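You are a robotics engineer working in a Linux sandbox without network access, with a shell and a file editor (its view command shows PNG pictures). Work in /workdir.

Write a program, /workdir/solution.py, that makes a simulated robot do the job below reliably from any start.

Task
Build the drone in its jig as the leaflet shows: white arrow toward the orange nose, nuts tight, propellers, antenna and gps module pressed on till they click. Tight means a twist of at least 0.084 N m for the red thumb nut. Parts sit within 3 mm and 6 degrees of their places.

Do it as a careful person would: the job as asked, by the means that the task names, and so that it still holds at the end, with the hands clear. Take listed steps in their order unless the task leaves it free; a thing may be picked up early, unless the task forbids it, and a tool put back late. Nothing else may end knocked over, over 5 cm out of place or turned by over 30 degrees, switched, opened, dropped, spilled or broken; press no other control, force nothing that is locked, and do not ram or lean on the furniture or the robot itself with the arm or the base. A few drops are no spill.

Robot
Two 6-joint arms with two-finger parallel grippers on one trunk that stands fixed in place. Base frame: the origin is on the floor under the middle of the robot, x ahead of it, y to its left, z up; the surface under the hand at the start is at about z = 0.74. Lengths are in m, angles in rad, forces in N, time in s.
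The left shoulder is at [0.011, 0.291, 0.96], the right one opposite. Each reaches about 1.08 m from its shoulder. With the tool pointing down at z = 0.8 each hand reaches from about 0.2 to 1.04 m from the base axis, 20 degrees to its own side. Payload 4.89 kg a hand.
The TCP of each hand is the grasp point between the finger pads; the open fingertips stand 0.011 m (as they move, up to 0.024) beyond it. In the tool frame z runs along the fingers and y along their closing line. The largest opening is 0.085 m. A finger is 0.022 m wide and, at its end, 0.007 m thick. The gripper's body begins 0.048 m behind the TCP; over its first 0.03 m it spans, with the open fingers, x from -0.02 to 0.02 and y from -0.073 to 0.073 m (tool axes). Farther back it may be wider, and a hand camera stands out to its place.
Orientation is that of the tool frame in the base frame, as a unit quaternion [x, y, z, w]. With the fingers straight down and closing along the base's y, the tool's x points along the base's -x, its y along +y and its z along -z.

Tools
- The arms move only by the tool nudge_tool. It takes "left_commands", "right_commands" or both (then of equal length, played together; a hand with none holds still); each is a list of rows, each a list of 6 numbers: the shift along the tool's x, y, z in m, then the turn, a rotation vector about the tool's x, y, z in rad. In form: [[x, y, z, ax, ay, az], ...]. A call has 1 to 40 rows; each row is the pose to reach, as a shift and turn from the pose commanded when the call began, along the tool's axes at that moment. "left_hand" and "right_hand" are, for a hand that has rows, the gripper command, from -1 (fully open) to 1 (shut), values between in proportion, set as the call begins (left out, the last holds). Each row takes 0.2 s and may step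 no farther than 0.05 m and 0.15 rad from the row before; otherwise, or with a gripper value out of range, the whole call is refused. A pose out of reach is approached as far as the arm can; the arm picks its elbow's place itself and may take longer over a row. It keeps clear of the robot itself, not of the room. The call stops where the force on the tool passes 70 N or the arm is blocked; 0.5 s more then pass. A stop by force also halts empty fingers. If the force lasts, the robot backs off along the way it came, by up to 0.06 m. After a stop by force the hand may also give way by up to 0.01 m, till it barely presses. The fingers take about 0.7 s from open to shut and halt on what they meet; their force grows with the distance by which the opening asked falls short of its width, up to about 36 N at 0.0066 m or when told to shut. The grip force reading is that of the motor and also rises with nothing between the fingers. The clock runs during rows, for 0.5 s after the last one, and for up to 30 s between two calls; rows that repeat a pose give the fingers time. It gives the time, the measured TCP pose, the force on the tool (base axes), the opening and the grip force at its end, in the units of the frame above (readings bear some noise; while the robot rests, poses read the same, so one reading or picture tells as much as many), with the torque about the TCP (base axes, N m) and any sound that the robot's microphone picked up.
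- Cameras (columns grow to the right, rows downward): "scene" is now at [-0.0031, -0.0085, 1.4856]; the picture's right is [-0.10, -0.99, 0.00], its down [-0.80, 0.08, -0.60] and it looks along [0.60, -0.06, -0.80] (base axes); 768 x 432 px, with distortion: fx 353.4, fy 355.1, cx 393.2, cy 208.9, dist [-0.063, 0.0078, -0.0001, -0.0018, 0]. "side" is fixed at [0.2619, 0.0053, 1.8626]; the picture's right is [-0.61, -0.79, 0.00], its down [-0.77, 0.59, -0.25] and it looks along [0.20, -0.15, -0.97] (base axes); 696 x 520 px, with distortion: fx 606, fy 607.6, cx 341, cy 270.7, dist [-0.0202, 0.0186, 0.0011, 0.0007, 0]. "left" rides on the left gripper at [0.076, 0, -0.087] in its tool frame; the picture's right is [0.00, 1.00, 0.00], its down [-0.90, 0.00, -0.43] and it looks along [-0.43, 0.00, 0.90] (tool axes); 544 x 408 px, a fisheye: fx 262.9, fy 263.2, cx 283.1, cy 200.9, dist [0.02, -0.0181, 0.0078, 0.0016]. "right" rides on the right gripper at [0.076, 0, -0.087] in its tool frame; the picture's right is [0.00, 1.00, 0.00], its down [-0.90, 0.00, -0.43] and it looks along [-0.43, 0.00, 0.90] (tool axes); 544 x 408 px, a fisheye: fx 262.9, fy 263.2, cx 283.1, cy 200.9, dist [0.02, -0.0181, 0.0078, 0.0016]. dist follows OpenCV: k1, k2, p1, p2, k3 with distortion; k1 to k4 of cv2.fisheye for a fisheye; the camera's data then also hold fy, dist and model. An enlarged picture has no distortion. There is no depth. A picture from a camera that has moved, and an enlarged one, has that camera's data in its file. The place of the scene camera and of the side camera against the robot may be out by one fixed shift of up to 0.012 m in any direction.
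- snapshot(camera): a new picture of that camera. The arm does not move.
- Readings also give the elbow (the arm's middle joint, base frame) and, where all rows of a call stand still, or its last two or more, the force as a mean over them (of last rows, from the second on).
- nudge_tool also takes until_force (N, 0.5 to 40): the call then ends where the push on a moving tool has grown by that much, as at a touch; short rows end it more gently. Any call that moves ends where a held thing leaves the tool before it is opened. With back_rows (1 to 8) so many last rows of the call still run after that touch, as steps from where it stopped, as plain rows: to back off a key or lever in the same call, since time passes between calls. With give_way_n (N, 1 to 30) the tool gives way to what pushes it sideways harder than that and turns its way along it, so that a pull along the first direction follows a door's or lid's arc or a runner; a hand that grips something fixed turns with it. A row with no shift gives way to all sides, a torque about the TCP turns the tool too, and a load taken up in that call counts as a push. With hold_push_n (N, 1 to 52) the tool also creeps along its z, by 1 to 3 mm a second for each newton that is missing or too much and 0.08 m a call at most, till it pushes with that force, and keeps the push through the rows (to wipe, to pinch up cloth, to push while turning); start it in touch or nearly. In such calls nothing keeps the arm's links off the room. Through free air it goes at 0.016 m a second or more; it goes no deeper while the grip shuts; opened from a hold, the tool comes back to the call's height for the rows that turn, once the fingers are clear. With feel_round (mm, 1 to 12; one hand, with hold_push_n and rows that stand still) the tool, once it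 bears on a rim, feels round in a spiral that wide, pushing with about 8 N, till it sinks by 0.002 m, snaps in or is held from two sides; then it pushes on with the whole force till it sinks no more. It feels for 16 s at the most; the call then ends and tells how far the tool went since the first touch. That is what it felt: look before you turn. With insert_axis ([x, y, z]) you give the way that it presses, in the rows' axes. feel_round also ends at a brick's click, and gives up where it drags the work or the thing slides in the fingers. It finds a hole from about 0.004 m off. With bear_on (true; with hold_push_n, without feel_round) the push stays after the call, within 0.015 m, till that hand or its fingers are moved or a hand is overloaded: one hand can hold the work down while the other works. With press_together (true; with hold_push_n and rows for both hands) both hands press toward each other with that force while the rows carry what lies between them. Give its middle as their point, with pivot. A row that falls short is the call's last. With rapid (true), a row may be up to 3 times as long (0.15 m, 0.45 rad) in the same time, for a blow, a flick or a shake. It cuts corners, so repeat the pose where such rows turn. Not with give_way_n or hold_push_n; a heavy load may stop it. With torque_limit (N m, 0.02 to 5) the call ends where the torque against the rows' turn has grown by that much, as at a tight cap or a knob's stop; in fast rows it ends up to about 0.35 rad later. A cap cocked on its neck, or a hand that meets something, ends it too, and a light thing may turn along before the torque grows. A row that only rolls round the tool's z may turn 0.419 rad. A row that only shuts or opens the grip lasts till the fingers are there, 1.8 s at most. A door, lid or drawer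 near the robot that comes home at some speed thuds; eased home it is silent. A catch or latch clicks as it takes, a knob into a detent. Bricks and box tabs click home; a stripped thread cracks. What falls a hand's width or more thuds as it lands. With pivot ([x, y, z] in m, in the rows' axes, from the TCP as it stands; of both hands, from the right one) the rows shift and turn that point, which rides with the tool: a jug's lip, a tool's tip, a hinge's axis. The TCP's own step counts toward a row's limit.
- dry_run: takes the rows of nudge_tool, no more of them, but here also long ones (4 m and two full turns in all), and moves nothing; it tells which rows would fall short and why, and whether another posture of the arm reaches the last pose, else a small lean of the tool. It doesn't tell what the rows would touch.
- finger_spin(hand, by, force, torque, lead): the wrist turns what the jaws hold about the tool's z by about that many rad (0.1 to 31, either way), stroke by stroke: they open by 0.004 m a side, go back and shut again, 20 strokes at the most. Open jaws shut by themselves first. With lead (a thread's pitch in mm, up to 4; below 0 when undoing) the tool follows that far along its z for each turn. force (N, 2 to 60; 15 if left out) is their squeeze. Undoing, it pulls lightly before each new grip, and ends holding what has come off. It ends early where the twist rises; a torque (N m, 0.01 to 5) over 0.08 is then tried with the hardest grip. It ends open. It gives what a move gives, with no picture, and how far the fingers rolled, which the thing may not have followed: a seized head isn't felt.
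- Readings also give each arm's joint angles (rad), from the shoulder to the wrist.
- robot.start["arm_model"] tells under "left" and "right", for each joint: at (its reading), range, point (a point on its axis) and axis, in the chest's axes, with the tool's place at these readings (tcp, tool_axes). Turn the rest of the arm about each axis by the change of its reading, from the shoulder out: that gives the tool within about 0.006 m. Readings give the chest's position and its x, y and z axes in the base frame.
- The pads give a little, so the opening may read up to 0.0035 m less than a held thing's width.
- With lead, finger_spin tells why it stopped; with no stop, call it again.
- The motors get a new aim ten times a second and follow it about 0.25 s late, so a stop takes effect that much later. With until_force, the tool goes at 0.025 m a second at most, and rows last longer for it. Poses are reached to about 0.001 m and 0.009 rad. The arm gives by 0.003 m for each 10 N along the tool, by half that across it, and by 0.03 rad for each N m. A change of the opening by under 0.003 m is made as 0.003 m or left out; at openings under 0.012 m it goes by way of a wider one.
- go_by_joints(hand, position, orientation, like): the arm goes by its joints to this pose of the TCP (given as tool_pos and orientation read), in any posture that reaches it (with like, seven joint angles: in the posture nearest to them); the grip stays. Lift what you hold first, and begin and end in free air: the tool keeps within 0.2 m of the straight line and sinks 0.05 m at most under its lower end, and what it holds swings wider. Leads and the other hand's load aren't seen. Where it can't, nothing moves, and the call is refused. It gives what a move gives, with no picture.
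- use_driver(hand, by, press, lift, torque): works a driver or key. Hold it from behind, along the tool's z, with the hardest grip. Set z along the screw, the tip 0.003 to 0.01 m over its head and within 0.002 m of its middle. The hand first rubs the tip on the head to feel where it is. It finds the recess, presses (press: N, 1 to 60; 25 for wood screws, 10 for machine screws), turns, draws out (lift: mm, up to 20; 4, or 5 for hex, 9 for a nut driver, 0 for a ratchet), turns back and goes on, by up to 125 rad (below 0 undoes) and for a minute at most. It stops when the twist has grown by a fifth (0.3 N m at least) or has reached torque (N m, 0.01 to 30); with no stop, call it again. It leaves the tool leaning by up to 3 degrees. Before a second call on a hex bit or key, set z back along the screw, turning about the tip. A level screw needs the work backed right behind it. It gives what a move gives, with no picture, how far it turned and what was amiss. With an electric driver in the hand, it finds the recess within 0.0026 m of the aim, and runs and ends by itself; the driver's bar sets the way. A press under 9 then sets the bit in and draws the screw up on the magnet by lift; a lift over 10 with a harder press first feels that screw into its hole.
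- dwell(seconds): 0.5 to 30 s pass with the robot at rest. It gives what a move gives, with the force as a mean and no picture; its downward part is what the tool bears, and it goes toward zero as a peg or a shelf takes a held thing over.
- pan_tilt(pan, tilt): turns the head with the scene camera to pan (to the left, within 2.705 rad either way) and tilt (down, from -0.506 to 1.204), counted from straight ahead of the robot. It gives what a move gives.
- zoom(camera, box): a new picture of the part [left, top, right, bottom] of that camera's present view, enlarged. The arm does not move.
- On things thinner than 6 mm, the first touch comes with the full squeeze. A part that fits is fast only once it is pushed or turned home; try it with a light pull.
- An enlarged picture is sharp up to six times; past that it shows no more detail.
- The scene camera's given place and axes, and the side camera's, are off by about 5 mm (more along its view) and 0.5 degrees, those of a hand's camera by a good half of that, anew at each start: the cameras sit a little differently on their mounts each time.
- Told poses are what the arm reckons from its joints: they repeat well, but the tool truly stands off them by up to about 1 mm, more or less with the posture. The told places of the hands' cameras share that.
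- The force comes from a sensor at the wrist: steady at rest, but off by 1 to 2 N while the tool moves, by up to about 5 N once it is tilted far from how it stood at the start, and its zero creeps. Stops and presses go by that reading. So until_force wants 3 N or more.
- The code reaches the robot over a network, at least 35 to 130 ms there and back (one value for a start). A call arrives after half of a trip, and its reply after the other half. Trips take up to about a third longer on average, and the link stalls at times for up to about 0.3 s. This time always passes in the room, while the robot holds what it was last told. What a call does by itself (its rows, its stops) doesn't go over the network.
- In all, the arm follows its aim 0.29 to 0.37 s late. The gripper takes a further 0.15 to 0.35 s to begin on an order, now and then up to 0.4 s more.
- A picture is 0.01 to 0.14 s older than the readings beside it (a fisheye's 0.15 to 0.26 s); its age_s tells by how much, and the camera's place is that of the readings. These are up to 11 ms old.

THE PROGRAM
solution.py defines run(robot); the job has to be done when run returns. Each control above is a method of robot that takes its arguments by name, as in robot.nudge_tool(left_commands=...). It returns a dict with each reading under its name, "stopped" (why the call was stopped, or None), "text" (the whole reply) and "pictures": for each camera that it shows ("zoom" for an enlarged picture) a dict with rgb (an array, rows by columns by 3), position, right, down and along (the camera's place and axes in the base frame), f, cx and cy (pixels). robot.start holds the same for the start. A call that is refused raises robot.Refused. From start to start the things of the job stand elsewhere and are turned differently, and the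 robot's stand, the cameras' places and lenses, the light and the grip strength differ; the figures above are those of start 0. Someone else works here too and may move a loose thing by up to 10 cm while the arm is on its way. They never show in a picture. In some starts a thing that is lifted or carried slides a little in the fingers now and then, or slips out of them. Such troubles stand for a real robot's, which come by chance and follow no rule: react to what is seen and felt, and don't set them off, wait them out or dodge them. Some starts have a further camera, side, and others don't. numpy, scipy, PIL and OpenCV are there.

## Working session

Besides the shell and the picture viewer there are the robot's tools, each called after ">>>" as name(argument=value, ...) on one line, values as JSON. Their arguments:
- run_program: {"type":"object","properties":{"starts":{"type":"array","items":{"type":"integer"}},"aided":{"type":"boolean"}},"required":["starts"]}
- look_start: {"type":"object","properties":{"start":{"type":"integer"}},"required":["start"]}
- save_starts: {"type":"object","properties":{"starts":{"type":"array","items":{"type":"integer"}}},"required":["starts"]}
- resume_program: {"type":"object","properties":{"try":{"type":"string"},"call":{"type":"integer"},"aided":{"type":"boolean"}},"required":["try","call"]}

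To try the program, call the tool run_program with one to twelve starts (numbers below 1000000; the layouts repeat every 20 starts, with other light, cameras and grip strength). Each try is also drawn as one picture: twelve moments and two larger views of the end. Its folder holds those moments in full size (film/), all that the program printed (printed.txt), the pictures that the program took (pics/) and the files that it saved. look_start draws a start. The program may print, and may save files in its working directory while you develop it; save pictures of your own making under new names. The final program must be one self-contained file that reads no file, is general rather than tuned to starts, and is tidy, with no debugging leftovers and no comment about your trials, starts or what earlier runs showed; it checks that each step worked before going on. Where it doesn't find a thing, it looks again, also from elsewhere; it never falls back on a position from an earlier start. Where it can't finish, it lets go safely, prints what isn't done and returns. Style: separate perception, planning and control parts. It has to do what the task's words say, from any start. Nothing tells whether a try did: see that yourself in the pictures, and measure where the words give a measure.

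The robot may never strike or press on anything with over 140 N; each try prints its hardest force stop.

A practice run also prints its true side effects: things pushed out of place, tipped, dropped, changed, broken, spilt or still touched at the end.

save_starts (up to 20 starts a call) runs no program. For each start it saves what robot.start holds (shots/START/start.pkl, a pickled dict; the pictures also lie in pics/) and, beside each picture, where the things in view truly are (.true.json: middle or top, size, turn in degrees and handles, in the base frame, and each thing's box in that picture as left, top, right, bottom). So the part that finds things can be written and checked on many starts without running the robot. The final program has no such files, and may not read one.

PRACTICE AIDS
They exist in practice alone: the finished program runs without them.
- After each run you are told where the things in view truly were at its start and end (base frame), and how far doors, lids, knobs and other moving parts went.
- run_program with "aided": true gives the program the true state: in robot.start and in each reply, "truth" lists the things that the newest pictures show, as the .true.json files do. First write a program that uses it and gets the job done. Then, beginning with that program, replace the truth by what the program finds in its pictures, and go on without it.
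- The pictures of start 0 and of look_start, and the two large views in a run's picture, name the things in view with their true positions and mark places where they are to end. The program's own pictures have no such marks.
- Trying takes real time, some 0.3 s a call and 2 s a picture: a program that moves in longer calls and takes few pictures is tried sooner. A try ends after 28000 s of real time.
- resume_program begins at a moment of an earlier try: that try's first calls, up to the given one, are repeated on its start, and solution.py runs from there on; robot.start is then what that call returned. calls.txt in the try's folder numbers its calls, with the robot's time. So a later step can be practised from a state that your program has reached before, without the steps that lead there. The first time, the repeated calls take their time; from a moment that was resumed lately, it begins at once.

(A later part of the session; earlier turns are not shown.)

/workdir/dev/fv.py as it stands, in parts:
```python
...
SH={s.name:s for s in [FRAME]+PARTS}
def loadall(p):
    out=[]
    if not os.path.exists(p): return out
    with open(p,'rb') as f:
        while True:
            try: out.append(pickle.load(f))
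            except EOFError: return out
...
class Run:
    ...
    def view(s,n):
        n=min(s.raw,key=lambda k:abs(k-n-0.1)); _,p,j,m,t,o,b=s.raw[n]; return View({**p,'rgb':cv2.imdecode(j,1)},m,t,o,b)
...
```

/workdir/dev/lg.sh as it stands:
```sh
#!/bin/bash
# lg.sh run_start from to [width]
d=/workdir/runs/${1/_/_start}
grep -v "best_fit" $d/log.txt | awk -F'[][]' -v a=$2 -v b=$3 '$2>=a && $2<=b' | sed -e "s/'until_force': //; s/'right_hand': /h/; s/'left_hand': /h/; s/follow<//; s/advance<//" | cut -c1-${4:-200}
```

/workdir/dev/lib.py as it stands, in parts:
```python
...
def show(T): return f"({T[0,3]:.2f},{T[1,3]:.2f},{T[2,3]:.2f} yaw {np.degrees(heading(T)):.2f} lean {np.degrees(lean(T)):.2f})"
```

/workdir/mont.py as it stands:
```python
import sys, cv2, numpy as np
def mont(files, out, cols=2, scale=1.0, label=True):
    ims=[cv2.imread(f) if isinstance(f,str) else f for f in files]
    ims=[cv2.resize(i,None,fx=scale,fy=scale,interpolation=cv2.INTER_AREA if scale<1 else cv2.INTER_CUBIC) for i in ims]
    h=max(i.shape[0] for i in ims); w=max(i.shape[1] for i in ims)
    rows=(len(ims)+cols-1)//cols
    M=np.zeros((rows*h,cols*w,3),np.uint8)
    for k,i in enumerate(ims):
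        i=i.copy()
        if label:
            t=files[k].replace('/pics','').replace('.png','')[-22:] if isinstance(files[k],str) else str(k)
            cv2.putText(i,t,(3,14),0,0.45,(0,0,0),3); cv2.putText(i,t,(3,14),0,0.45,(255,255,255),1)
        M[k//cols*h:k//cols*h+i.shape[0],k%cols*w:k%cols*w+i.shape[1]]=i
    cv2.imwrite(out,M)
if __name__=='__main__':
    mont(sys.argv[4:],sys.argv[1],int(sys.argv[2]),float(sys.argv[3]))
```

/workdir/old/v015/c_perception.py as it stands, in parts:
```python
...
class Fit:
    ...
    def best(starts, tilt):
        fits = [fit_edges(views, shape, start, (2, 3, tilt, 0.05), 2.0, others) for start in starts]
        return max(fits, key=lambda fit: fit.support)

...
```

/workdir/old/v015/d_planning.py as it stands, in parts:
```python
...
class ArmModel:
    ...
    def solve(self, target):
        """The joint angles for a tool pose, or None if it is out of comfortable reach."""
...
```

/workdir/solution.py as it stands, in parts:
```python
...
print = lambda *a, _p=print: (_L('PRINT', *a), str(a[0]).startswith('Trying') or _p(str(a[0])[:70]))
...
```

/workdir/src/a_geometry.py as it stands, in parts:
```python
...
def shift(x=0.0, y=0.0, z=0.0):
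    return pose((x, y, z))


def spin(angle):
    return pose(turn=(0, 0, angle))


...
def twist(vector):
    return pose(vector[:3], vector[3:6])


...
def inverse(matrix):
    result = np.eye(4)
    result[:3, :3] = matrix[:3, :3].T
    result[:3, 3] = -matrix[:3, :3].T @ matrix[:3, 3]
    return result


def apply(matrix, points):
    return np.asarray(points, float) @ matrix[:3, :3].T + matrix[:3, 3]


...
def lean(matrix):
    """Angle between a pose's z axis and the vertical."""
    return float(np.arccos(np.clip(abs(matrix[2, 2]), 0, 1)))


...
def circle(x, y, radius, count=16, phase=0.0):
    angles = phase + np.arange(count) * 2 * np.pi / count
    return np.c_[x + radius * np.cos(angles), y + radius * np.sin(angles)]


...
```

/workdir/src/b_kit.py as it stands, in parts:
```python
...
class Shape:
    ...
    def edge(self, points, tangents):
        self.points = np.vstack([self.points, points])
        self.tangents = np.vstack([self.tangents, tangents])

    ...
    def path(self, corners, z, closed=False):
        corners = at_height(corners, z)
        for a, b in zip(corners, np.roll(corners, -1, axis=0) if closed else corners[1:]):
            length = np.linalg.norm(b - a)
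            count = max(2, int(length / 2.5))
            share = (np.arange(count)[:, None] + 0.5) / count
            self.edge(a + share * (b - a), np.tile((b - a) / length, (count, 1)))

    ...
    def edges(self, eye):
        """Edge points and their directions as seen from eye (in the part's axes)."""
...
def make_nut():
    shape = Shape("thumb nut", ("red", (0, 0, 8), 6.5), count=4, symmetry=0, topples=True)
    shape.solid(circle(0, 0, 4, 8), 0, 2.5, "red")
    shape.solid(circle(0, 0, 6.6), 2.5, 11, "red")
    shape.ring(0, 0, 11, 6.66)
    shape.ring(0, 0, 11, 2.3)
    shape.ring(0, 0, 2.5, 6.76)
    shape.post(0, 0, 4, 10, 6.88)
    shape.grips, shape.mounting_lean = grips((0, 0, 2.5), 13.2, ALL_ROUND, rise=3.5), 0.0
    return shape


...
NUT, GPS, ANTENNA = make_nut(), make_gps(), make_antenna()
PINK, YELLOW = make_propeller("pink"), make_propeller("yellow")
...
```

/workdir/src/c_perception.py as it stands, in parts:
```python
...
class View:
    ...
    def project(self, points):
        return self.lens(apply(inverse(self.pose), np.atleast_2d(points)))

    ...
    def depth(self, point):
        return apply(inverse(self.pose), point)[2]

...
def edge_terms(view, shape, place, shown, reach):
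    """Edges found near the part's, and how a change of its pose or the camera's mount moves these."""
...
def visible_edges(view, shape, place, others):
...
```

```bash
cd /workdir; dev/lg.sh 017_19 61 68 190; dev/lg.sh 017_19 257 287 190; cd dev; cat fv.py | head -50
```

```text
[61]    fit mount<fill_one motor arm v[61] (675.2,-50.8,763.2 y-45.6 l0.7) s0.75/259 d(-0.63 -0.10 0.43 | -0.3 0.7 -0.3)
[61] === motor arm right at (688.7,131.8,754.5 y170.8 l8.0) cost 3.6 cpu 12 real 327
[62] t95 r hover r11  -> (654.8,74.5,865.7 y-75.6 l0.7) F[0.2, 0.1, 0.6] w22.1 
[63] t97 r hover r6  -> (635.0,140.8,874.8 y-9.6 l0.2) F[0.2, -0.6, -0.3] w22.1 
[65] t99 r travel r5 {h0.44} -> (666.1,139.2,825.1 y-7.0 l7.0) F[0.3, 0.1, 0.2] w25.0 
[67] t100 r take r3  -> (666.1,138.1,815.0 y-7.1 l8.6) F[0.7, 0.9, 0.1] w25.0 
[68] t103 r take r7 {6} -> (661.9,138.6,788.4 y-7.1 l8.6) F[0.3, -0.1, 1.2] w25.0 STOP row 7 (right hand): touch
[68] MISHAP the fingers met something on their way to the motor arm
[68] PRINT Trying again: the fingers met something on their way to the motor arm.
[257]    fit mount<fill_one tail mount v[257] (676.5,-18.7,770.6 y-0.3 l0.2) s0.94/127 d(0.49 0.14 0.64 | 0.4 0.0 0.0)
[257] === top plate right at (758.8,-301.3,759.0 y0.0 l0.0) cost 1.9 cpu 38 real 1405
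[258] t398 r hover r9  -> (793.2,-301.7,871.6 y180.0 l0.3) F[-0.3, -0.7, -0.1] w32.0 
[260] t400 r travel r5 {h-0.311} -> (759.8,-301.1,800.0 y180.0 l0.3) F[-0.4, -0.4, 0.8] w56.0 
[262] t401 r take r3  -> (758.6,-300.9,790.9 y179.5 l0.3) F[-0.3, -0.8, 0.7] w56.0 
[263] t402 r take r3 {6} -> (758.7,-301.1,776.3 y179.5 l0.3) F[0.0, -0.3, 0.5] w56.0 
[264] t404 r set_fingers<take r1 {h1.0} -> (758.6,-301.1,776.4 y179.7 l0.3) F[-0.1, -0.5, 0.6] w46.1 
[264]    plan right mount at [0.0, 0.0, -3.0] side 180 lean 0.0 lift 0.0 cost 0.9 item (758.9,-300.9,758.6 y-0.2 l0.1)
[265] t406 r bring r3  -> (758.5,-300.8,798.6 y179.7 l0.3) F[-0.2, -0.1, -0.2] w46.1 
[266] t411 r travel r19  -> (644.4,-18.8,830.2 y180.0 l0.8) F[-1.1, -1.3, 3.9] w38.7 
[267]    fit locate_held<line_up top plate v[267] (640.3,-15.0,811.6 y-0.1 l3.3) s0.57/195 d(-4.46 3.48 -0.85 | -2.3 3.2 -0.1)
[267]    fit line_up<bring base plate v[267] (644.2,-18.8,749.7 y179.5 l0.1) s0.55/340 d(-0.34 -0.15 -0.26 | -0.0 0.1 -0.3)
[268] t412 r line_up r3  -> (643.6,-22.7,831.1 y179.5 l2.2) F[-0.1, 0.2, 0.0] w38.7 
[269]    fit locate_held<line_up top plate v[269] (644.0,-18.9,806.8 y-0.6 l0.4) s0.85/193 d(-0.06 -0.03 -0.10 | -0.0 0.1 0.0)
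[269]    fit line_up<bring base plate v[269] (644.1,-18.9,749.8 y179.5 l0.1) s0.52/345 d(-0.28 -0.01 -0.17 | 0.0 0.1 -0.3)
[270]    fit locate_held<line_up top plate v[270] (644.0,-18.9,806.8 y-0.6 l0.4) s0.85/193 d(0.00 -0.01 0.00 | 0.0 -0.0 0.0)
[270]    fit line_up<bring base plate v[270] (644.2,-18.9,749.8 y179.5 l0.1) s0.51/345 d(-0.31 -0.02 -0.19 | 0.0 0.1 -0.3)
[271]    fit locate_held<line_up top plate v[271] (644.0,-18.9,806.8 y-0.6 l0.4) s0.84/193 d(0.01 0.00 -0.03 | -0.0 -0.0 -0.0)
[271]    fit line_up<bring base plate v[271] (644.1,-18.9,749.8 y179.5 l0.1) s0.50/345 d(-0.29 0.02 -0.18 | 0.0 0.1 -0.3)
[271] MISHAP the top plate can't be lined up
[271] PRINT Trying again: the top plate can't be lined up.
[272] t414 r put_aside r3  -> (643.4,-22.5,853.2 y179.5 l2.2) F[-0.2, -0.4, -0.4] w38.7 
[273] t418 r travel r15  -> (673.8,235.6,789.8 y180.0 l2.4) F[-0.2, -1.1, 0.4] w38.7 
[274] t421 r put_aside r17 {3} -> (674.1,235.8,773.9 y180.0 l2.4) F[0.0, -1.1, 1.5] w38.7 STOP row 14 (right hand): touch
[275] t422 r set_fingers<let_go r1 {h-0.099} -> (674.1,235.8,773.9 y179.9 l2.4) F[-0.1, -0.8, 0.8] w46.7 
[276] t424 r let_go r3  -> (674.0,233.8,803.9 y179.9 l2.4) F[0.3, -0.5, -0.3] w46.7 
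[277] t426 r hover r8 {h-1.0} -> (679.0,-18.9,907.0 y180.0 l0.2) F[0.2, -0.7, 0.2] w85.1 
[279] t427 r hover r3 {h-1.0} -> (644.1,-19.4,890.5 y180.0 l0.2) F[0.2, -0.9, 0.3] w85.1 
[281] t430 r hover r9 {h-1.0} -> (645.3,-271.8,1090.6 y-179.9 l6.8) F[-0.2, -0.9, 0.0] w85.1 
[284] t432 r hover r5  -> (563.5,-401.3,1050.9 y-179.9 l6.8) F[0.1, -0.7, 0.3] w85.1 
[285] t434 l hover r7 {h-1.0} -> (644.1,227.7,1090.3 y180.0 l6.9) F[1.4, 0.6, -0.1] w85.1 
[287] === top plate left at (672.1,239.9,759.0 y0.0 l0.0) cost 0.9 cpu 41 real 1594
# python3 fv.py run n [n ...]   draws the fits made at these call numbers (n:k = only the k-th fit), or the plain view
from lib import *
import glob,os
SH={s.name:s for s in [FRAME]+PARTS}
def loadall(p):
    out=[]
    if not os.path.exists(p): return out
    with open(p,'rb') as f:
        while True:
            try: out.append(pickle.load(f))
            except EOFError: return out
def rundir(r): return sorted(glob.glob(f'/workdir/runs/{r}*'))[0] if '_' not in r else '/workdir/runs/'+r.replace('_','_start') if 'start' not in r else '/workdir/runs/'+r
class Run:
    def __init__(s,r):
        s.d=rundir(r); s.raw={e[0]:e for e in loadall(s.d+'/views.pkl')}; s.fits=loadall(s.d+'/fits.pkl')
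        for f in s.fits: f['others']=[(p,SH[n].solids) for p,n in f['others']]
    def view(s,n):
        n=min(s.raw,key=lambda k:abs(k-n-0.1)); _,p,j,m,t,o,b=s.raw[n]; return View({**p,'rgb':cv2.imdecode(j,1)},m,t,o,b)
if __name__=='__main__':
    ims=[]; k=float(os.environ.get('K',1)); cols=int(os.environ.get('C',3))
    for a in sys.argv[1:]:
        if '_' in a or (len(a)==3 and a[0]=='0') or a[0]=='r': R=Run(a.lstrip('r')); continue
        plain=a.endswith('p'); a=a.rstrip('p')
        n=int(a.split(':')[0]); fs=[f for f in R.fits if f['n']==n]
        if ':' in a: fs=[fs[int(a.split(':')[1])]]
        best={}
        for f in fs:
            if f['shape'] not in best or f['support']>best[f['shape']]['support']: best[f['shape']]=f
        v=R.view(n); im=cv2.resize(v.rgb[...,::-1],None,fx=k,fy=k,interpolation=cv2.INTER_CUBIC).copy()
        if not plain:
            for f in best.values(): draw(v,SH[f['shape']],f['pose'],f['others'],im,k)
        cv2.putText(im,f"{os.path.basename(R.d)} {n} "+' '.join(f"{f['support']:.2f}" for f in best.values()),(25,14),0,0.45,(255,255,0),1)
        ims.append(im)
    mont(ims,'/tmp/a.png',min(cols,len(ims)),label=False)
```

```bash
cd /workdir/dev; K=0.75 C=3 python3 fv.py 017_19 603p 606p 620p 640p 657p 511p; cat lib.py | head -60
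```

```text
# development only: loads the sources as one namespace
import glob,pickle,json,sys,time
sys.path.insert(0,'/workdir')
for _f in sorted(glob.glob('/workdir/src/[a-y]_*.py')): exec(compile(open(_f).read(),_f,'exec'),globals())
from mont import mont
cv2.setNumThreads(1)
def tp(pr): 
    T=np.eye(4); T[:3,:3]=pr[1]; T[:3,3]=pr[0]*1000; return T
def draw(view,shape,place,others=(),im=None,k=1,solids=False):
    if im is None: im=cv2.resize(view.rgb[...,::-1],None,fx=k,fy=k,interpolation=cv2.INTER_CUBIC).copy()
    if solids:
        for s in shape.solids:
            h=cv2.convexHull(((view.project(apply(place,s.corners))+.5)*k-.5).astype(np.float32)); cv2.polylines(im,[(h*8).astype(np.int32)],True,(0,255,0),1,cv2.LINE_AA,3)
        return im
    sh=visible_edges(view,shape,place,others); P,_=shape.edges(apply(inverse(place),view.eye))
    for p in view.project(apply(place,P[sh])): cv2.circle(im,tuple((((p+.5)*k-.5)*16).astype(int)),int(14*k**.5),(0,255,0),-1,cv2.LINE_AA,4)
    return im
def draw_gripper(view,im,k=1):
    m=view.blind(1).astype(np.uint8); c,_=cv2.findContours(cv2.resize(m,None,fx=k,fy=k,interpolation=cv2.INTER_NEAREST),cv2.RETR_LIST,cv2.CHAIN_APPROX_SIMPLE); cv2.drawContours(im,c,-1,(0,255,255),1); return im
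def show(T): return f"({T[0,3]:.2f},{T[1,3]:.2f},{T[2,3]:.2f} yaw {np.degrees(heading(T)):.2f} lean {np.degrees(lean(T)):.2f})"
```

View /tmp/a.png

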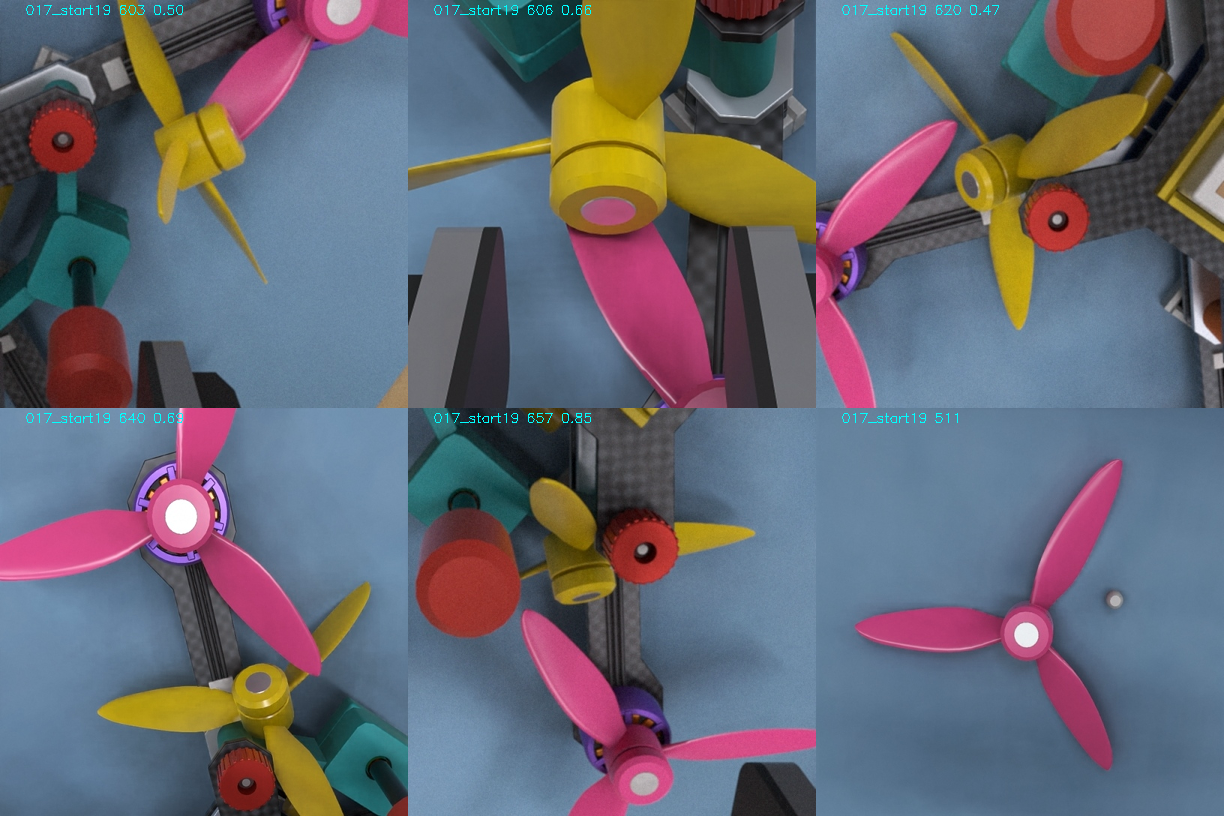

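```bash
cd /workdir/dev; ls; cat dimfit.py; cat d4.py | head -60
```

```text
arm0.pkl
calx.py
crop.py
d1.py
d2.py
d3.py
d4.py
d5.py
d6.py
dfr.py
dimfit.py
dry.py
fv.py
gps.py
gps2.py
lg.sh
lib.py
lifts.py
mount0.pkl
nuts.py
reach.py
refit.py
settle.py
sm.py
stock.py
t1.py
t2.py
t3.py
t4.py
tri.py
twov.py
v1.py
v2.py
wrong.py
xlib.py
# development tool: fit part dimensions + camera mount to multi-view pictures
import sys, pickle
sys.path.insert(0,'/workdir/src'); sys.path.insert(0,'/workdir')
from a_geometry import *
from mont import mont
class V:
    def __init__(s,p):
        s.rgb=p['rgb']; s.f=p['f']; s.c=np.array([p['cx'],p['cy']])
        s.told=np.eye(4); R=np.array([p['right'],p['down'],p['along']]).T
        u,_,vt=np.linalg.svd(R); s.told[:3,:3]=u@vt; s.told[:3,3]=p['position']*1000
        lab=cv2.cvtColor(s.rgb.astype(np.float32)/255,cv2.COLOR_RGB2Lab)
        s.lab=cv2.GaussianBlur(lab,(0,0),0.8)
    def proj(s,mount,P):
        q=apply(inverse(s.told@mount),P); return q[:,:2]/q[:,2:]*s.f+s.c
class M:
    def __init__(s): s.P=[];s.T=[];s.posts=[];s.sol=[];s.side=[]
    def ring(s,x,y,z,r,n=20,side=0):
        a=np.arange(n)*2*np.pi/n
        s.P.append(np.c_[x+r*np.cos(a),y+r*np.sin(a),np.full(n,z)]); s.T.append(np.c_[-np.sin(a),np.cos(a),0*a])
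    def line(s,p,q,n=6,m=0.12):
        p,q=np.array(p,float),np.array(q,float); t=np.linspace(m,1-m,n)[:,None]
        s.P.append(p+(q-p)*t); s.T.append(np.tile((q-p)/np.linalg.norm(q-p),(n,1)))
    def poly(s,o,z,n=6,closed=True):
        o=at_height(o,z)
        for i in range(len(o)-(0 if closed else 1)): s.line(o[i],o[(i+1)%len(o)],n)
    def post(s,x,y,z0,z1,r0,r1=None,n=8):
        for t in np.linspace(0.1,0.9,n):
            for sg in (-1,1): s.posts.append((x,y,z0+(z1-z0)*t,sg*(r0+((r1 or r0)-r0)*t)))
    def solid(s,o,z0,z1): s.sol.append((np.array(o),z0,z1))
    def samples(s,eye):
        P=list(s.P);T=list(s.T)
        if s.posts:
            q=np.array(s.posts); d=eye[:2]-q[:,:2]; D=np.linalg.norm(d,axis=1)[:,None]; d=d/D
            r=q[:,3:]; k=np.clip(np.abs(r)/D,0,1)
            P.append(np.c_[q[:,:2]+r*np.sqrt(1-k*k)*np.c_[-d[:,1],d[:,0]]+np.abs(r)*k*d,q[:,2]]); T.append(np.tile([0,0,1.],(len(q),1)))
        return np.vstack(P),np.vstack(T)
    def visible(s,P,eye):
        vis=np.ones(len(P),bool); d=eye-P
        for o,z0,z1 in s.sol:
            c=o.mean(0); oo=c+(o-c)*(1-0.25/np.linalg.norm(o-c,axis=1)[:,None])
            t0=np.maximum((z0+0.1-P[:,2])/d[:,2],0.002); t1=(z1-0.1-P[:,2])/d[:,2]
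            vis&=~((t1>t0)&crosses(oo,P[:,:2]+d[:,:2]*t0[:,None],P[:,:2]+d[:,:2]*t1[:,None]))
        return vis
def dimfit(views,build,dims,T0,mount0,free_mount=False,free_pose=(1,1,1,0,0,1),reach=(1.5,1.0,0.6,0.4,0.25,0.15,0.1),out=None,viewslack=0.15,scale=1.0,fixed=()):
    K=list(dims); nv=len(views)
    x0=np.r_[np.zeros(12),[dims[k] for k in K],np.zeros(3*nv)]
    sig=np.r_[np.array([5,5,5,.2,.2,.2])*np.maximum(free_pose,1e-6),np.array([3,3,3,.006,.006,.006])*(1 if free_mount else 1e-6),[1e-5 if k in fixed else 1.0 for k in K],np.full(3*nv,viewslack)]
    def model(x):
        m=M(); build(m,type('D',(),dict(zip(K,x[12:12+len(K)])))); return m
    def trace(x,full=False):
        m=model(x); o=[]
        for i,v in enumerate(views):
            T=shift(*x[12+len(K)+3*i:15+len(K)+3*i])@T0@twist(x[:6]); mo=mount0@twist(x[6:12])
            eye=apply(inverse(T),(v.told@mo)[:3,3]); P,Tn=m.samples(eye); uv=v.proj(mo,apply(T,P))
            if full:
                t=v.proj(mo,apply(T,P+0.1*Tn))-uv; ln=np.linalg.norm(t,axis=1); t/=ln[:,None]
                k=v.f/np.linalg.norm(eye-P.mean(0))
                o.append((uv,np.c_[t[:,1],-t[:,0]],m.visible(P,eye)&(ln>0.02*k)&(uv>3).all(1)&(uv<np.array(v.rgb.shape[1::-1])-3).all(1),k))
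            else: o.append(uv)
        return o
    x=x0.copy(); steps=np.where(sig<0.5,1e-4,1e-2)
    for rc in reach:
        tr=trace(x,True); C=[];W=[]
        for v,(uv,n,vis,k) in zip(views,tr):
            L=int(2.5*rc*k)+3; d=np.arange(-L-1,L+1.01,0.5); prof=0
            for tt in (-1.5,0,1.5):
                g=(uv[:,None]+d[None,:,None]*n[:,None]+tt*np.c_[-n[:,1],n[:,0]][:,None]).astype(np.float32)
                prof=prof+cv2.remap(v.lab,g[...,0],g[...,1],cv2.INTER_LINEAR,borderMode=cv2.BORDER_REPLICATE)/3
            s=np.linalg.norm(prof[:,2:]-prof[:,:-2],axis=2); d=d[1:-1]
            a,b,c=s[:,:-2],s[:,1:-1],s[:,2:]; pk=(b>=a)&(b>c)&(b>1.0)
            sub=d[1:-1]+0.25*(a-c)/np.minimum(a-2*b+c,-1e-6)
            st=np.where(pk,b,0)*vis[:,None]; idx=np.argsort(-st,axis=1)[:,:5]
            C.append(np.take_along_axis(sub,idx,1)/k); W.append(np.minimum(np.take_along_axis(st,idx,1),8)**2)
        C=np.vstack(C);W=np.vstack(W); UV=np.vstack([t[0] for t in tr]); N=np.vstack([t[1]/t[3] for t in tr]); VIS=np.concatenate([t[2] for t in tr])
        J=np.zeros((len(UV),len(x)))
        for j in range(len(x)):
            if sig[j]<2e-5: continue
            y=x.copy(); y[j]+=steps[j]; J[:,j]=((np.vstack(trace(y))-UV)*N).sum(1)/steps[j]
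        dx=np.zeros(len(x))
        for it in range(8):
            e=C-(J@dx)[:,None]; w=W*np.exp(-0.5*(e/rc)**2); w=w/(w.sum(1,keepdims=True)+3.0)
            ws=w.sum(1); tgt=(w*C).sum(1)/np.maximum(ws,1e-9)
            A=(J.T*ws)@J/0.3**2+np.diag(1/sig**2)
            dx=np.linalg.solve(A,(J.T*ws)@tgt/0.3**2-(x-x0)/sig**2)
        x=x+dx
    sd=np.sqrt(np.diag(np.linalg.inv(A)))
    T=T0@twist(x[:6]); mo=mount0@twist(x[6:12])
    print('pose',untwist(T).round(3),'support %.2f'%(ws[VIS].mean()))
    if free_mount: print('mount',repr(untwist(mo).round(5)))
    print(' '.join(f'{k}={x[12+i]:.2f}' +(f'(+-{sd[12+i]:.1f})' if sd[12+i]>0.2 else '') for i,k in enumerate(K)))
    print('view shifts',x[12+len(K):].reshape(-1,3).round(2).tolist())
    if out:
        ims=[];o=0
        for v,(uv,n,vis,k) in zip(views,trace(x,True)):
            im=cv2.resize(v.rgb[...,::-1],None,fx=2,fy=2,interpolation=cv2.INTER_CUBIC)
            for p,ok,w in zip(uv,vis,ws[o:o+len(uv)]):
                if ok: cv2.circle(im,tuple(((p*2+0.5)*16).astype(int)),24,(0,255,0) if w>0.5 else (0,0,255),-1,cv2.LINE_AA,4)
            o+=len(uv); lo=np.maximum(uv.min(0)*2-25,0).astype(int); hi=(uv.max(0)*2+25).astype(int)
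            ims.append(im[lo[1]:hi[1],lo[0]:hi[0]])
        mont(ims,out,2,scale)
    return T,mo,dict(zip(K,x[12:]))
def ortho(v,mount,T,z,box,k=8,grid=5):
    xs=np.arange(box[0],box[1],1/k); ys=np.arange(box[3],box[2],-1/k); X,Y=np.meshgrid(xs,ys)
    uv=v.proj(mount,apply(T,np.c_[X.ravel(),Y.ravel(),np.full(X.size,z)])).reshape(*X.shape,2).astype(np.float32)
    im=cv2.remap(v.rgb[...,::-1].copy(),uv[...,0],uv[...,1],cv2.INTER_CUBIC)
    for gx in range(int(np.ceil(box[0]/grid))*grid,int(box[1]),grid):
        for gy in range(int(np.ceil(box[2]/grid))*grid,int(box[3]),grid):
            cv2.circle(im,(int((gx-box[0])*k),int((box[3]-gy)*k)),2 if gx==0 or gy==0 else 1,(0,0,255) if gx%10==0 and gy%10==0 else (0,255,255),-1)
    return im
from d3 import *
L2=pickle.load(open('/workdir/runs/005_start0/log.pkl','rb'))
W={}
for e in L2:
    if e[0]!='fingers': W.setdefault(e[0],[]).append(V(e[1]))
def arm(m,d):
    h=[(d.x0,0),(d.x1,d.w),(d.x2,d.w),(d.x3,d.W),(d.x4,d.W),(d.x5,d.e)]
    o=np.array([(x,-y) for x,y in h]+h[:0:-1]); m.poly(o,0,8); m.solid(o,-5,0); m.poly(o[:3],-d.th,8,False);m.poly(np.r_[o[-2:],o[:1]],-d.th,8,False)
    m.ring(0,0,0,d.r1); m.ring(d.h,0,0,d.r2); m.poly(rectangle(d.c0,d.c1,-d.cw,d.cw),d.cz,4)
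    m.post(d.m,0,d.mz0+1,d.mz-1.5,d.mr); m.ring(d.m,0,d.mz0,d.mr,30); m.solid(circle(d.m,0,d.mr,24),0,d.mz-0.7); m.ring(d.m,0,d.mz,d.ri,30); m.ring(d.m,0,d.mz2,d.mr,30)
    m.post(d.m,0,16,21,d.sr); m.ring(d.m,0,d.sz,d.st,12); m.solid(circle(d.m,0,2.5),0,22); m.ring(d.m,0,d.bz,d.br)
    m.post(d.m,0,-17,-6,d.f0,d.f1); m.solid(circle(d.m,0,7),-18,-5); m.ring(d.m,0,d.fz,d.f0)
T=pickle.load(open('arm0.pkl','rb'))
T,_,D=two(VS['arm']+W['motor'],arm,dict(x0=-35,x1=-27.3,w=7,x2=45,x3=54,W=13,x4=68,x5=76.5,e=6.5,th=5,r1=2.5,r2=2.1,h=-23.5,c0=12.5,c1=17.5,cw=3.5,cz=2,m=63,mz0=2,mz=14,mz2=13.3,mr=11.4,ri=9.6,sr=2.5,sz=24,st=1.5,bz=14.5,br=5,f0=6.5,f1=8.5,fz=-18),T,free_pose=(1,1,1,1,1,1),out='/tmp/a.png',scale=0.42)
def prop(m,d):
    m.ring(0,0,0,d.dot); m.ring(0,0,d.z0,d.rt,30); m.ring(0,0,d.z1,d.r,30); m.post(0,0,-10,-2,d.r); m.solid(circle(0,0,d.r,24),-17,d.z1); m.ring(0,0,d.z2,d.r,30);m.ring(0,0,d.z3,d.r,30)
T,_,D=two(W['prop']+VS['prop'][:3],prop,dict(dot=3,z0=-0.2,rt=5.3,z1=-1.4,r=6.5,z2=-6,z3=-17),pose((548.96,-539.1,767)),out='/tmp/b.png',scale=0.6)
cv2.imwrite('/tmp/c.png',ortho(W['prop'][0],mount,T,-12.5,(-55,55,-55,55),k=6))
for v in W['conv']:
    print(v.f,v.c); dimfit([v],fc,dict(p=15.16,ro=3.36,ri=1.95,a=18.85,z=-4.1,az=-3.8,x0=-2,x1=7.9,x2=17.5,w=2.55,h=7.05,c0=-15.9,c1=-5.9,cw=5,cz=-2.9,uw=6,u0=12.9,u1=18.8,uz=-1),pose((516.97,-356.37,759.6),(0,0,2.731)),mount,fixed='p ro ri a z az x0 x1 x2 w h c0 c1 cw cz uw u0 u1 uz'.split(),viewslack=1e-4)
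```

```bash
cd /workdir; dev/lg.sh 017_19 509 536 150 | grep "fit"; dev/lg.sh 017_19 599 692 150 | grep "fit" | head -40
```

```text
[509]    fit mount<fill_one antenna v[509] (694.3,-19.7,777.9 y29.3 l0.0) s0.89/118 d(0.28 -0.08 0.02 | -0.1 -0.0 -0.0)
[520]    fit look_at_carrier<bring motor arm v[520] (675.8,12.7,762.6 y45.8 l0.3) s0.68/219 d(-1.16 0.15 -0.85 | -0.2 0.1 0.8)
[522]    fit locate_held<line_up pink propeller v[522] (718.2,58.4,795.5 y15.6 l0.2) s0.74/70 d(-0.43 0.83 -0.07 | 0.1 -0.0 0.0)
[522]    fit line_up<bring motor arm v[520, 522] (675.6,12.9,762.4 y45.7 l0.3) s0.75/255 d(-0.01 0.29 -0.15 | 0.0 -0.0 -0.1)
[527]    fit locate_held<line_up pink propeller v[527] (719.1,57.8,796.0 y15.6 l0.2) s0.67/70 d(0.27 -0.06 -0.00 | 0.1 -0.0 0.0)
[527]    fit line_up<bring motor arm v[520, 527] (675.7,12.8,762.4 y45.7 l0.3) s0.76/274 d(0.01 0.18 -0.12 | 0.0 -0.0 -0.1)
[529]    fit locate_held<line_up pink propeller v[529] (719.3,56.9,795.1 y15.4 l0.2) s0.84/70 d(-0.25 0.05 -0.01 | 0.0 0.0 0.0)
[529]    fit line_up<bring motor arm v[520, 529] (675.5,12.7,762.3 y45.7 l0.3) s0.76/257 d(-0.18 0.29 -0.21 | 0.0 0.0 -0.1)
[536]    fit mount<fill_one pink propeller v[536] (719.2,59.1,782.2 y15.3 l0.8) s0.87/79 d(0.56 1.48 -0.73 | -0.5 -0.1 -0.4)
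[599]    fit mount<fill_one yellow propeller v[599] (723.0,-91.2,782.9 y47.5 l0.2) s0.96/79 d(0.30 0.48 0.48 | -0.7 -0.2 -0.2)
```

```bash
cd /workdir/dev; cat > blade.py <<'EOF'
from fv import *
from scipy.interpolate import PchipInterpolator as PI
KN=np.array([8.5,13,19,26,34,42,47,50.0])
def model(x,sgn):
    s=copy(PINK); s.rods=PINK.rods; s.points,s.tangents=PINK.points[:HUB],PINK.tangents[:HUB]
    r=np.arange(9.5,50,2.0)
    for e in range(2):
        y,z=PI(KN,x[e*16:e*16+8]),PI(KN,x[e*16+8:e*16+16])
        P=np.c_[r,sgn*y(r),z(r)]; T=np.c_[0*r+1,sgn*y(r,1),z(r,1)]; T/=np.linalg.norm(T,axis=1,keepdims=True)
        for k in range(3):
            R=spin(k*2*np.pi/3)[:3,:3]; s.edge(P@R.T,T@R.T)
    s.solids=PINK.solids[3:]; s.__dict__['middle']=np.array([0,0,8.]); return s
HUB=len(PINK.points)
def collect(runs):
    out=[]
    for r in runs:
        R=Run(r); best={}
        for f in R.fits:
            if 'propeller' in f['shape'] and (f['n'] not in best or f['support']>best[f['n']]['support']): best[f['n']]=f
        for n,f in best.items():
            if f['support']>0.8 and lean(f['pose'])<0.05: out.append([R.view(f['views'][-1]),f['pose'],f['others'],f['shape'][0],f'{r}:{n}'])
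    return out
if __name__=='__main__':
    D=collect(['017_1','017_2','017_5'])
    print(len(D))
    half=np.array([2.8,4.4,5.7,6.1,5.5,4.0,2.4,1.0])
    for tw in (0.35,-0.35):
      for SG in ({'p':1,'y':-1},):
        x=np.r_[half,4.5+tw*half,-half,4.5-tw*half]; x0=x.copy(); poses=[d[1] for d in D]
        for width in (1.5,1.0,0.7,0.5,0.35,0.25,0.2):
            H=np.eye(32)/2**2; g=-(x-x0)/2**2; sup=[]
            for i,(v,_,oth,c,_n) in enumerate(D):
                s=model(x,SG[c]); place=poses[i]; sh=visible_edges(v,s,place,oth)
                off,st,sl=edge_terms(v,s,place,sh,width)
                eye=apply(inverse(place),v.eye); P0=s.edges(eye)[0][sh]; J=np.zeros((len(off),32))
                for j in range(32):
                    y=x.copy(); y[j]+=0.01; J[:,j]=((model(y,SG[c]).edges(eye)[0][sh]-P0)*sl[:,:3]).sum(1)/0.01
                A=np.c_[sl[:,:6],J]; ch=np.zeros(6); pr=np.diag(np.array([.5,.5,.5,.004,.004,.03])**-2.)
                for _ in range(4):
                    b=st*np.exp(-.5*((off-(sl[:,:6]@ch)[:,None])/width)**2); b/=b.sum(1,keepdims=True)+3
                    ch=np.linalg.solve((sl[:,:6].T*b.sum(1))@sl[:,:6]/.09+pr,sl[:,:6].T@(b*off).sum(1)/.09)
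                N=(A.T*b.sum(1))@A/.09; N[:6,:6]+=pr; q=A.T@(b*off).sum(1)/.09
                K=N[6:,:6]@np.linalg.inv(N[:6,:6]); H+=N[6:,6:]-K@N[:6,6:]; g+=q[6:]-K@q[:6]
                poses[i]=place@shift(*s.middle)@twist(ch)@shift(*-s.middle); sup.append(b.sum(1).mean())
            x=x+np.linalg.solve(H,g)
        print(tw,'support',np.mean(sup).round(3)); print(x.reshape(4,8).round(2)); print(np.sqrt(np.diag(np.linalg.inv(H))).reshape(4,8).round(2).max(0))
        pickle.dump((x,poses),open(f'/tmp/blade{tw}.pkl','wb'))
EOF
time python3 blade.py
```

```text
44
0.35 support 0.878
[[ 3.55  4.66  5.76  6.03  5.3   3.89  2.35  0.56]
 [ 6.16  7.1   7.58  7.33  6.77  6.14  5.73  5.31]
 [-2.88 -4.35 -5.84 -6.08 -5.59 -4.74 -3.74 -2.56]
 [ 2.64  1.99  1.48  1.8   2.51  3.31  3.82  4.29]]
[0.16 0.08 0.08 0.11 0.14 0.17 0.21 0.37]
-0.35 support 0.876
[[ 3.53  4.65  5.74  6.    5.26  3.84  2.31  0.53]
 [ 6.06  7.01  7.53  7.29  6.7   6.13  5.69  5.16]
 [-2.89 -4.37 -5.87 -6.12 -5.61 -4.77 -3.78 -2.59]
 [ 2.52  1.86  1.37  1.69  2.47  3.36  3.94  4.44]]
[0.16 0.08 0.08 0.11 0.14 0.17 0.22 0.37]
real	0m16.824s
user	0m16.670s
sys	0m0.220s
```

```bash
cd /workdir/dev; cat > slides.py <<'EOF'
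from fv import *
import sys
for d in sorted(glob.glob(f'/workdir/runs/{sys.argv[1]}_start*')):
    fits=loadall(d+'/fits.pkl'); raw={e[0]:e for e in loadall(d+'/views.pkl')}
    groups={}
    for f in fits:
        if f['who'].startswith(('locate_held','best_fit<locate_held')): groups.setdefault(f['n'],[]).append(f)
    out=[]
    for n,g in groups.items():
        firm=g[0]; best=max(g,key=lambda f:f['support']); best=best if best['support']>firm['support']+0.08 else firm
        tool=raw[n][4]; mid=SH[firm['shape']].middle
        dv=tool[:3,:3].T@(apply(best['pose'],mid)-apply(firm['guess'],mid))
        dr=np.degrees(Rotation.from_matrix(tool[:3,:3].T@best['pose'][:3,:3]@firm['guess'][:3,:3].T@tool[:3,:3]).as_rotvec())
        if np.abs(dv).max()>1.5 or np.abs(dr).max()>2.5: out.append(f"  {n} {firm['shape'][:8]} firm{firm['support']:.2f} best{best['support']:.2f} {dv.round(1).tolist()} {dr.round(1).tolist()} w{raw[n][5]:.1f}")
    print(os.path.basename(d),len(groups)); print('\n'.join(out))
EOF
python3 slides.py 017
```

```text
017_start1 30
  74 motor ar firm0.67 best0.79 [-3.0, -0.3, 0.9] [0.3, -1.2, 0.3] w14.0
  100 motor ar firm0.77 best0.77 [1.9, -1.3, 0.1] [-0.7, -0.1, 0.1] w14.0
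  228 thumb nu firm0.58 best0.86 [-1.2, 0.9, 1.2] [-0.8, 3.5, 0.0] w12.4
  260 thumb nu firm0.70 best0.89 [-1.1, 0.5, 1.3] [-0.5, 3.3, -0.0] w12.4
017_start10 29
  35 motor ar firm0.80 best0.80 [1.3, -1.6, 0.3] [-0.6, -0.1, -0.2] w14.0
  53 motor ar firm0.69 best0.69 [0.3, 0.8, 0.4] [0.6, -3.1, 0.1] w14.0
  314 thumb nu firm0.59 best0.84 [-0.5, 0.2, 1.4] [0.0, 4.1, -0.0] w12.4
  347 thumb nu firm0.65 best0.90 [-3.2, 0.1, 2.9] [1.1, 2.5, -0.0] w12.4
  388 thumb nu firm0.62 best0.84 [-1.9, -0.6, 2.5] [0.3, 3.2, -0.0] w13.2
017_start11 20

017_start19 39
  35 motor ar firm0.49 best0.76 [-1.4, 0.0, 1.9] [0.1, 14.3, 0.1] w14.1
  105 motor ar firm0.77 best0.77 [-2.5, -0.2, 0.1] [0.6, 0.7, 0.4] w14.1
  267 top plat firm0.57 best0.83 [-0.0, 3.0, 6.6] [2.6, 0.2, 0.2] w38.7
  316 thumb nu firm0.58 best0.92 [-2.8, 0.1, 4.0] [-2.5, 2.1, 0.0] w13.1
  349 thumb nu firm0.57 best0.89 [-1.9, 0.3, 3.1] [-0.6, 3.2, 0.0] w13.1
  401 thumb nu firm0.55 best0.84 [-1.7, 0.1, 2.7] [1.1, 3.6, -0.2] w13.1
  527 pink pro firm0.67 best0.80 [-1.0, 0.5, 0.5] [-3.2, -0.6, -0.2] w15.4
017_start2 30
  35 motor ar firm0.78 best0.78 [-0.3, 1.5, 0.2] [1.2, -0.2, -0.2] w13.9
  54 motor ar firm0.77 best0.77 [2.4, 0.7, 0.4] [0.2, 0.3, 0.1] w13.9
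  74 motor ar firm0.81 best0.81 [-1.7, -1.0, 0.0] [-0.8, -0.3, -0.1] w13.9
  140 motor ar firm0.82 best0.82 [2.0, -1.8, 0.4] [0.3, -0.0, -0.7] w26.1
  293 thumb nu firm0.68 best0.84 [-1.5, 0.9, 2.3] [-1.9, 2.3, 0.0] w12.5
  462 pink pro firm0.65 best0.80 [-0.2, 1.6, -0.0] [-3.7, 1.3, -0.1] w15.1
017_start3 35
  35 motor ar firm0.73 best0.73 [0.2, -1.8, 0.1] [0.6, -0.2, 0.4] w14.0
  53 motor ar firm0.72 best0.72 [2.9, 0.3, 0.1] [0.3, -1.3, 0.3] w14.0
  107 motor ar firm0.78 best0.78 [-1.7, -0.1, 0.2] [-0.3, -0.0, 0.1] w14.0
  158 clamp pl firm0.82 best0.82 [-0.3, -2.0, -0.1] [-0.8, -0.3, -0.1] w46.0
  253 top plat firm0.86 best0.86 [0.3, -1.0, -0.5] [2.6, 0.4, 0.4] w46.0
  451 antenna firm0.63 best0.98 [-2.3, -0.9, 3.9] [0.0, 3.3, 0.2] w15.6
  474 pink pro firm0.44 best0.78 [0.2, -2.0, 0.2] [1.9, 4.8, -0.1] w14.9
017_start4 38
  49 motor ar firm0.79 best0.79 [1.7, 0.4, 0.1] [0.1, 0.0, -0.0] w14.0
  87 motor ar firm0.77 best0.77 [-1.0, 1.7, 0.0] [-1.8, 0.3, -0.2] w14.0
  128 motor ar firm0.73 best0.73 [-2.6, -0.6, 0.4] [0.6, -0.0, 0.2] w14.0
  148 clamp pl firm0.82 best0.82 [0.4, -1.0, -0.8] [2.7, 0.2, 0.3] w45.9
  254 thumb nu firm0.65 best0.79 [-2.9, -0.9, 1.7] [0.4, 1.8, -0.2] w12.4
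  286 thumb nu firm0.64 best0.79 [-0.9, -1.0, 1.3] [0.1, 3.0, 0.0] w12.4
  318 thumb nu firm0.42 best0.79 [-2.5, -0.9, 2.7] [0.5, 2.9, 0.0] w12.4
  350 thumb nu firm0.57 best0.81 [-1.9, -0.9, 1.8] [-0.1, 3.1, -0.0] w12.4
  437 thumb nu firm0.67 best0.79 [-0.9, -0.7, 0.4] [0.5, 2.6, 0.0] w12.4
  513 pink pro firm0.46 best0.78 [0.2, -1.6, -0.6] [3.0, -2.6, -0.3] w14.9
017_start5 36
  53 motor ar firm0.79 best0.79 [3.4, -0.3, 0.2] [-1.8, -0.8, 0.2] w13.9
  99 motor ar firm0.81 best0.81 [-3.3, -0.4, -0.3] [-0.4, -0.1, 0.3] w13.9
  296 thumb nu firm0.70 best0.70 [0.1, -1.6, -0.0] [-0.0, 0.0, 0.0] w12.7
  411 pink pro firm0.69 best0.84 [-3.5, -1.6, 3.1] [0.3, -0.2, -0.0] w14.9
  461 yellow p firm0.84 best0.84 [-1.0, -2.0, 0.1] [0.0, 0.1, -0.0] w14.9
017_start7 38
  36 motor ar firm0.78 best0.78 [0.8, -1.9, 0.3] [0.0, -0.5, 0.1] w14.1
  75 motor ar firm0.80 best0.80 [2.7, -1.8, 0.2] [-0.8, 0.1, 0.2] w14.1
  293 thumb nu firm0.69 best0.88 [-2.2, -0.5, 2.9] [-0.5, 3.2, -0.1] w12.3
  454 pink pro firm0.69 best0.89 [-1.6, -0.4, 2.0] [-0.3, 3.4, 0.2] w14.7
  478 yellow p firm0.62 best0.81 [-0.7, -0.9, 0.1] [2.0, -3.6, -0.2] w14.7
017_start8 31
  115 motor ar firm0.66 best0.66 [2.3, -0.9, -0.2] [0.1, -0.5, 0.2] w13.9
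  196 camera p firm0.64 best0.72 [0.4, -0.1, 1.7] [-0.4, 4.3, -0.1] w25.9
  254 thumb nu firm0.65 best0.76 [-1.9, 1.2, 1.8] [0.8, 2.4, 0.0] w12.5
  321 thumb nu firm0.64 best0.86 [-1.5, 0.5, 1.4] [-0.2, 3.9, -0.0] w12.5
```

```bash
cd /workdir/dev; cat > nutv.py <<'EOF'
from fv import *
ims=[]
for r,n in (('017_19',316),('017_1',228),('017_4',318),('017_7',293)):
    R=Run(r); g=[f for f in R.fits if f['n']==n and 'locate_held' in f['who']]; v=R.view(n)
    c=v.project(apply(g[0]['pose'],(0,0,6)))[0]; h=int(11*v.focal[0]/v.depth(g[0]['pose'][:3,3])); k=300/(2*h)
    print(r,n,h,v.focal)
    for f in (None,g[0],max(g,key=lambda f:f['support'])):
        im=cv2.resize(v.rgb[...,::-1],None,fx=k,fy=k,interpolation=cv2.INTER_CUBIC).copy()
        if f:
            sh=visible_edges(v,NUT,f['pose'],()); P,_=NUT.edges(apply(inverse(f['pose']),v.eye))
            for p in v.project(apply(f['pose'],P[sh])): cv2.circle(im,tuple((((p+.5)*k-.5)*16).astype(int)),20,(0,255,0),-1,cv2.LINE_AA,4)
        ims.append(cv2.getRectSubPix(im,(300,300),tuple(c*k)))
mont([ims[i] for i in (0,3,6,9,1,4,7,10,2,5,8,11)],'/tmp/a.png',4,label=False)
EOF
python3 nutv.py
```

```text
017_19 316 39 [467.6 467.6]
017_1 228 44 [536.6 536.6]
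017_4 318 48 [590.2 590.2]
017_7 293 48 [585. 585.]
```

View /tmp/a.png

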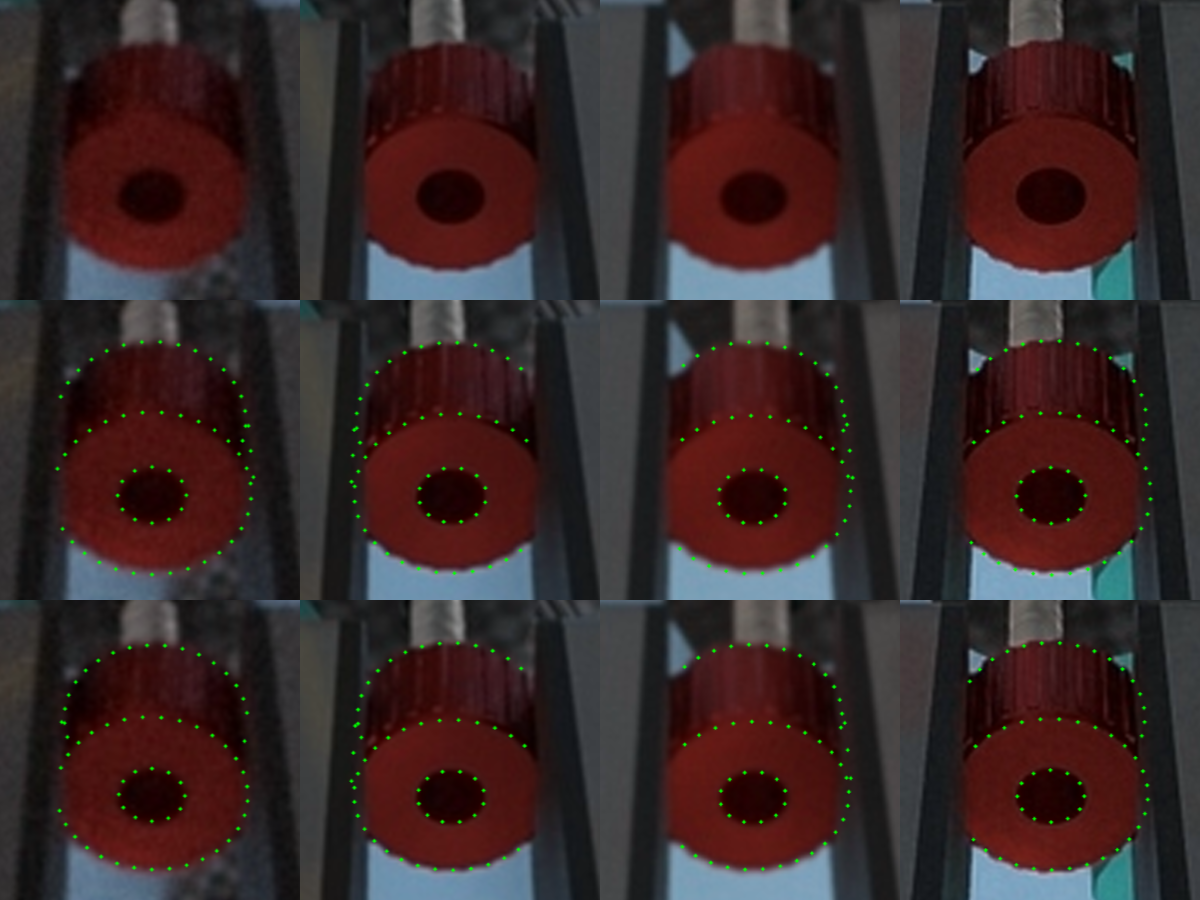

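```bash
cd /workdir/dev; cat > nutv2.py <<'EOF'
from fv import *
ims=[]
for r in ('017_1','017_7','017_8','017_5'):
    R=Run(r)
    a=[f for f in R.fits if f['shape']=='thumb nut' and len(f['views'])==2][0]; b=[f for f in R.fits if f['shape']=='thumb nut' and f['who'].startswith('mount')][0]
    for f in (a,b):
        v=R.view(f['views'][-1]); c=v.project(apply(f['pose'],(0,0,6)))[0]; s=v.focal[0]/v.depth(f['pose'][:3,3]); k=300/(20*s); print(r,f['n'],round(s,1),show(f['pose']),round(f['support'],2))
        im=cv2.resize(v.rgb[...,::-1],None,fx=k,fy=k,interpolation=cv2.INTER_CUBIC).copy()
        sh=visible_edges(v,NUT,f['pose'],()); P,_=NUT.edges(apply(inverse(f['pose']),v.eye))
        for p in v.project(apply(f['pose'],P[sh])): cv2.circle(im,tuple((((p+.5)*k-.5)*16).astype(int)),16,(0,255,0),-1,cv2.LINE_AA,4)
        ims.append(cv2.getRectSubPix(im,(300,300),tuple(c*k)))
mont(ims[::2]+ims[1::2],'/tmp/a.png',4,label=False)
EOF
python3 nutv2.py
```

```text
017_1 221 10.1 (793.18,-129.00,749.95 yaw 0.00 lean 0.18) 0.86
017_1 250 10.0 (825.71,-36.75,795.80 yaw 59.74 lean 0.15) 0.9
017_7 245 10.5 (655.06,12.35,749.22 yaw 0.00 lean 0.25) 0.81
017_7 282 10.7 (828.77,61.86,797.03 yaw 0.08 lean 0.22) 0.97
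017_8 84 9.9 (732.84,-59.59,749.88 yaw 0.00 lean 0.10) 0.89
017_8 277 10.1 (826.33,63.38,796.60 yaw -0.44 lean 0.34) 0.94
017_5 223 10.0 (504.76,-44.86,749.56 yaw 0.00 lean 0.10) 0.82
017_5 251 10.2 (675.56,109.88,796.29 yaw -0.12 lean 0.12) 0.96
```

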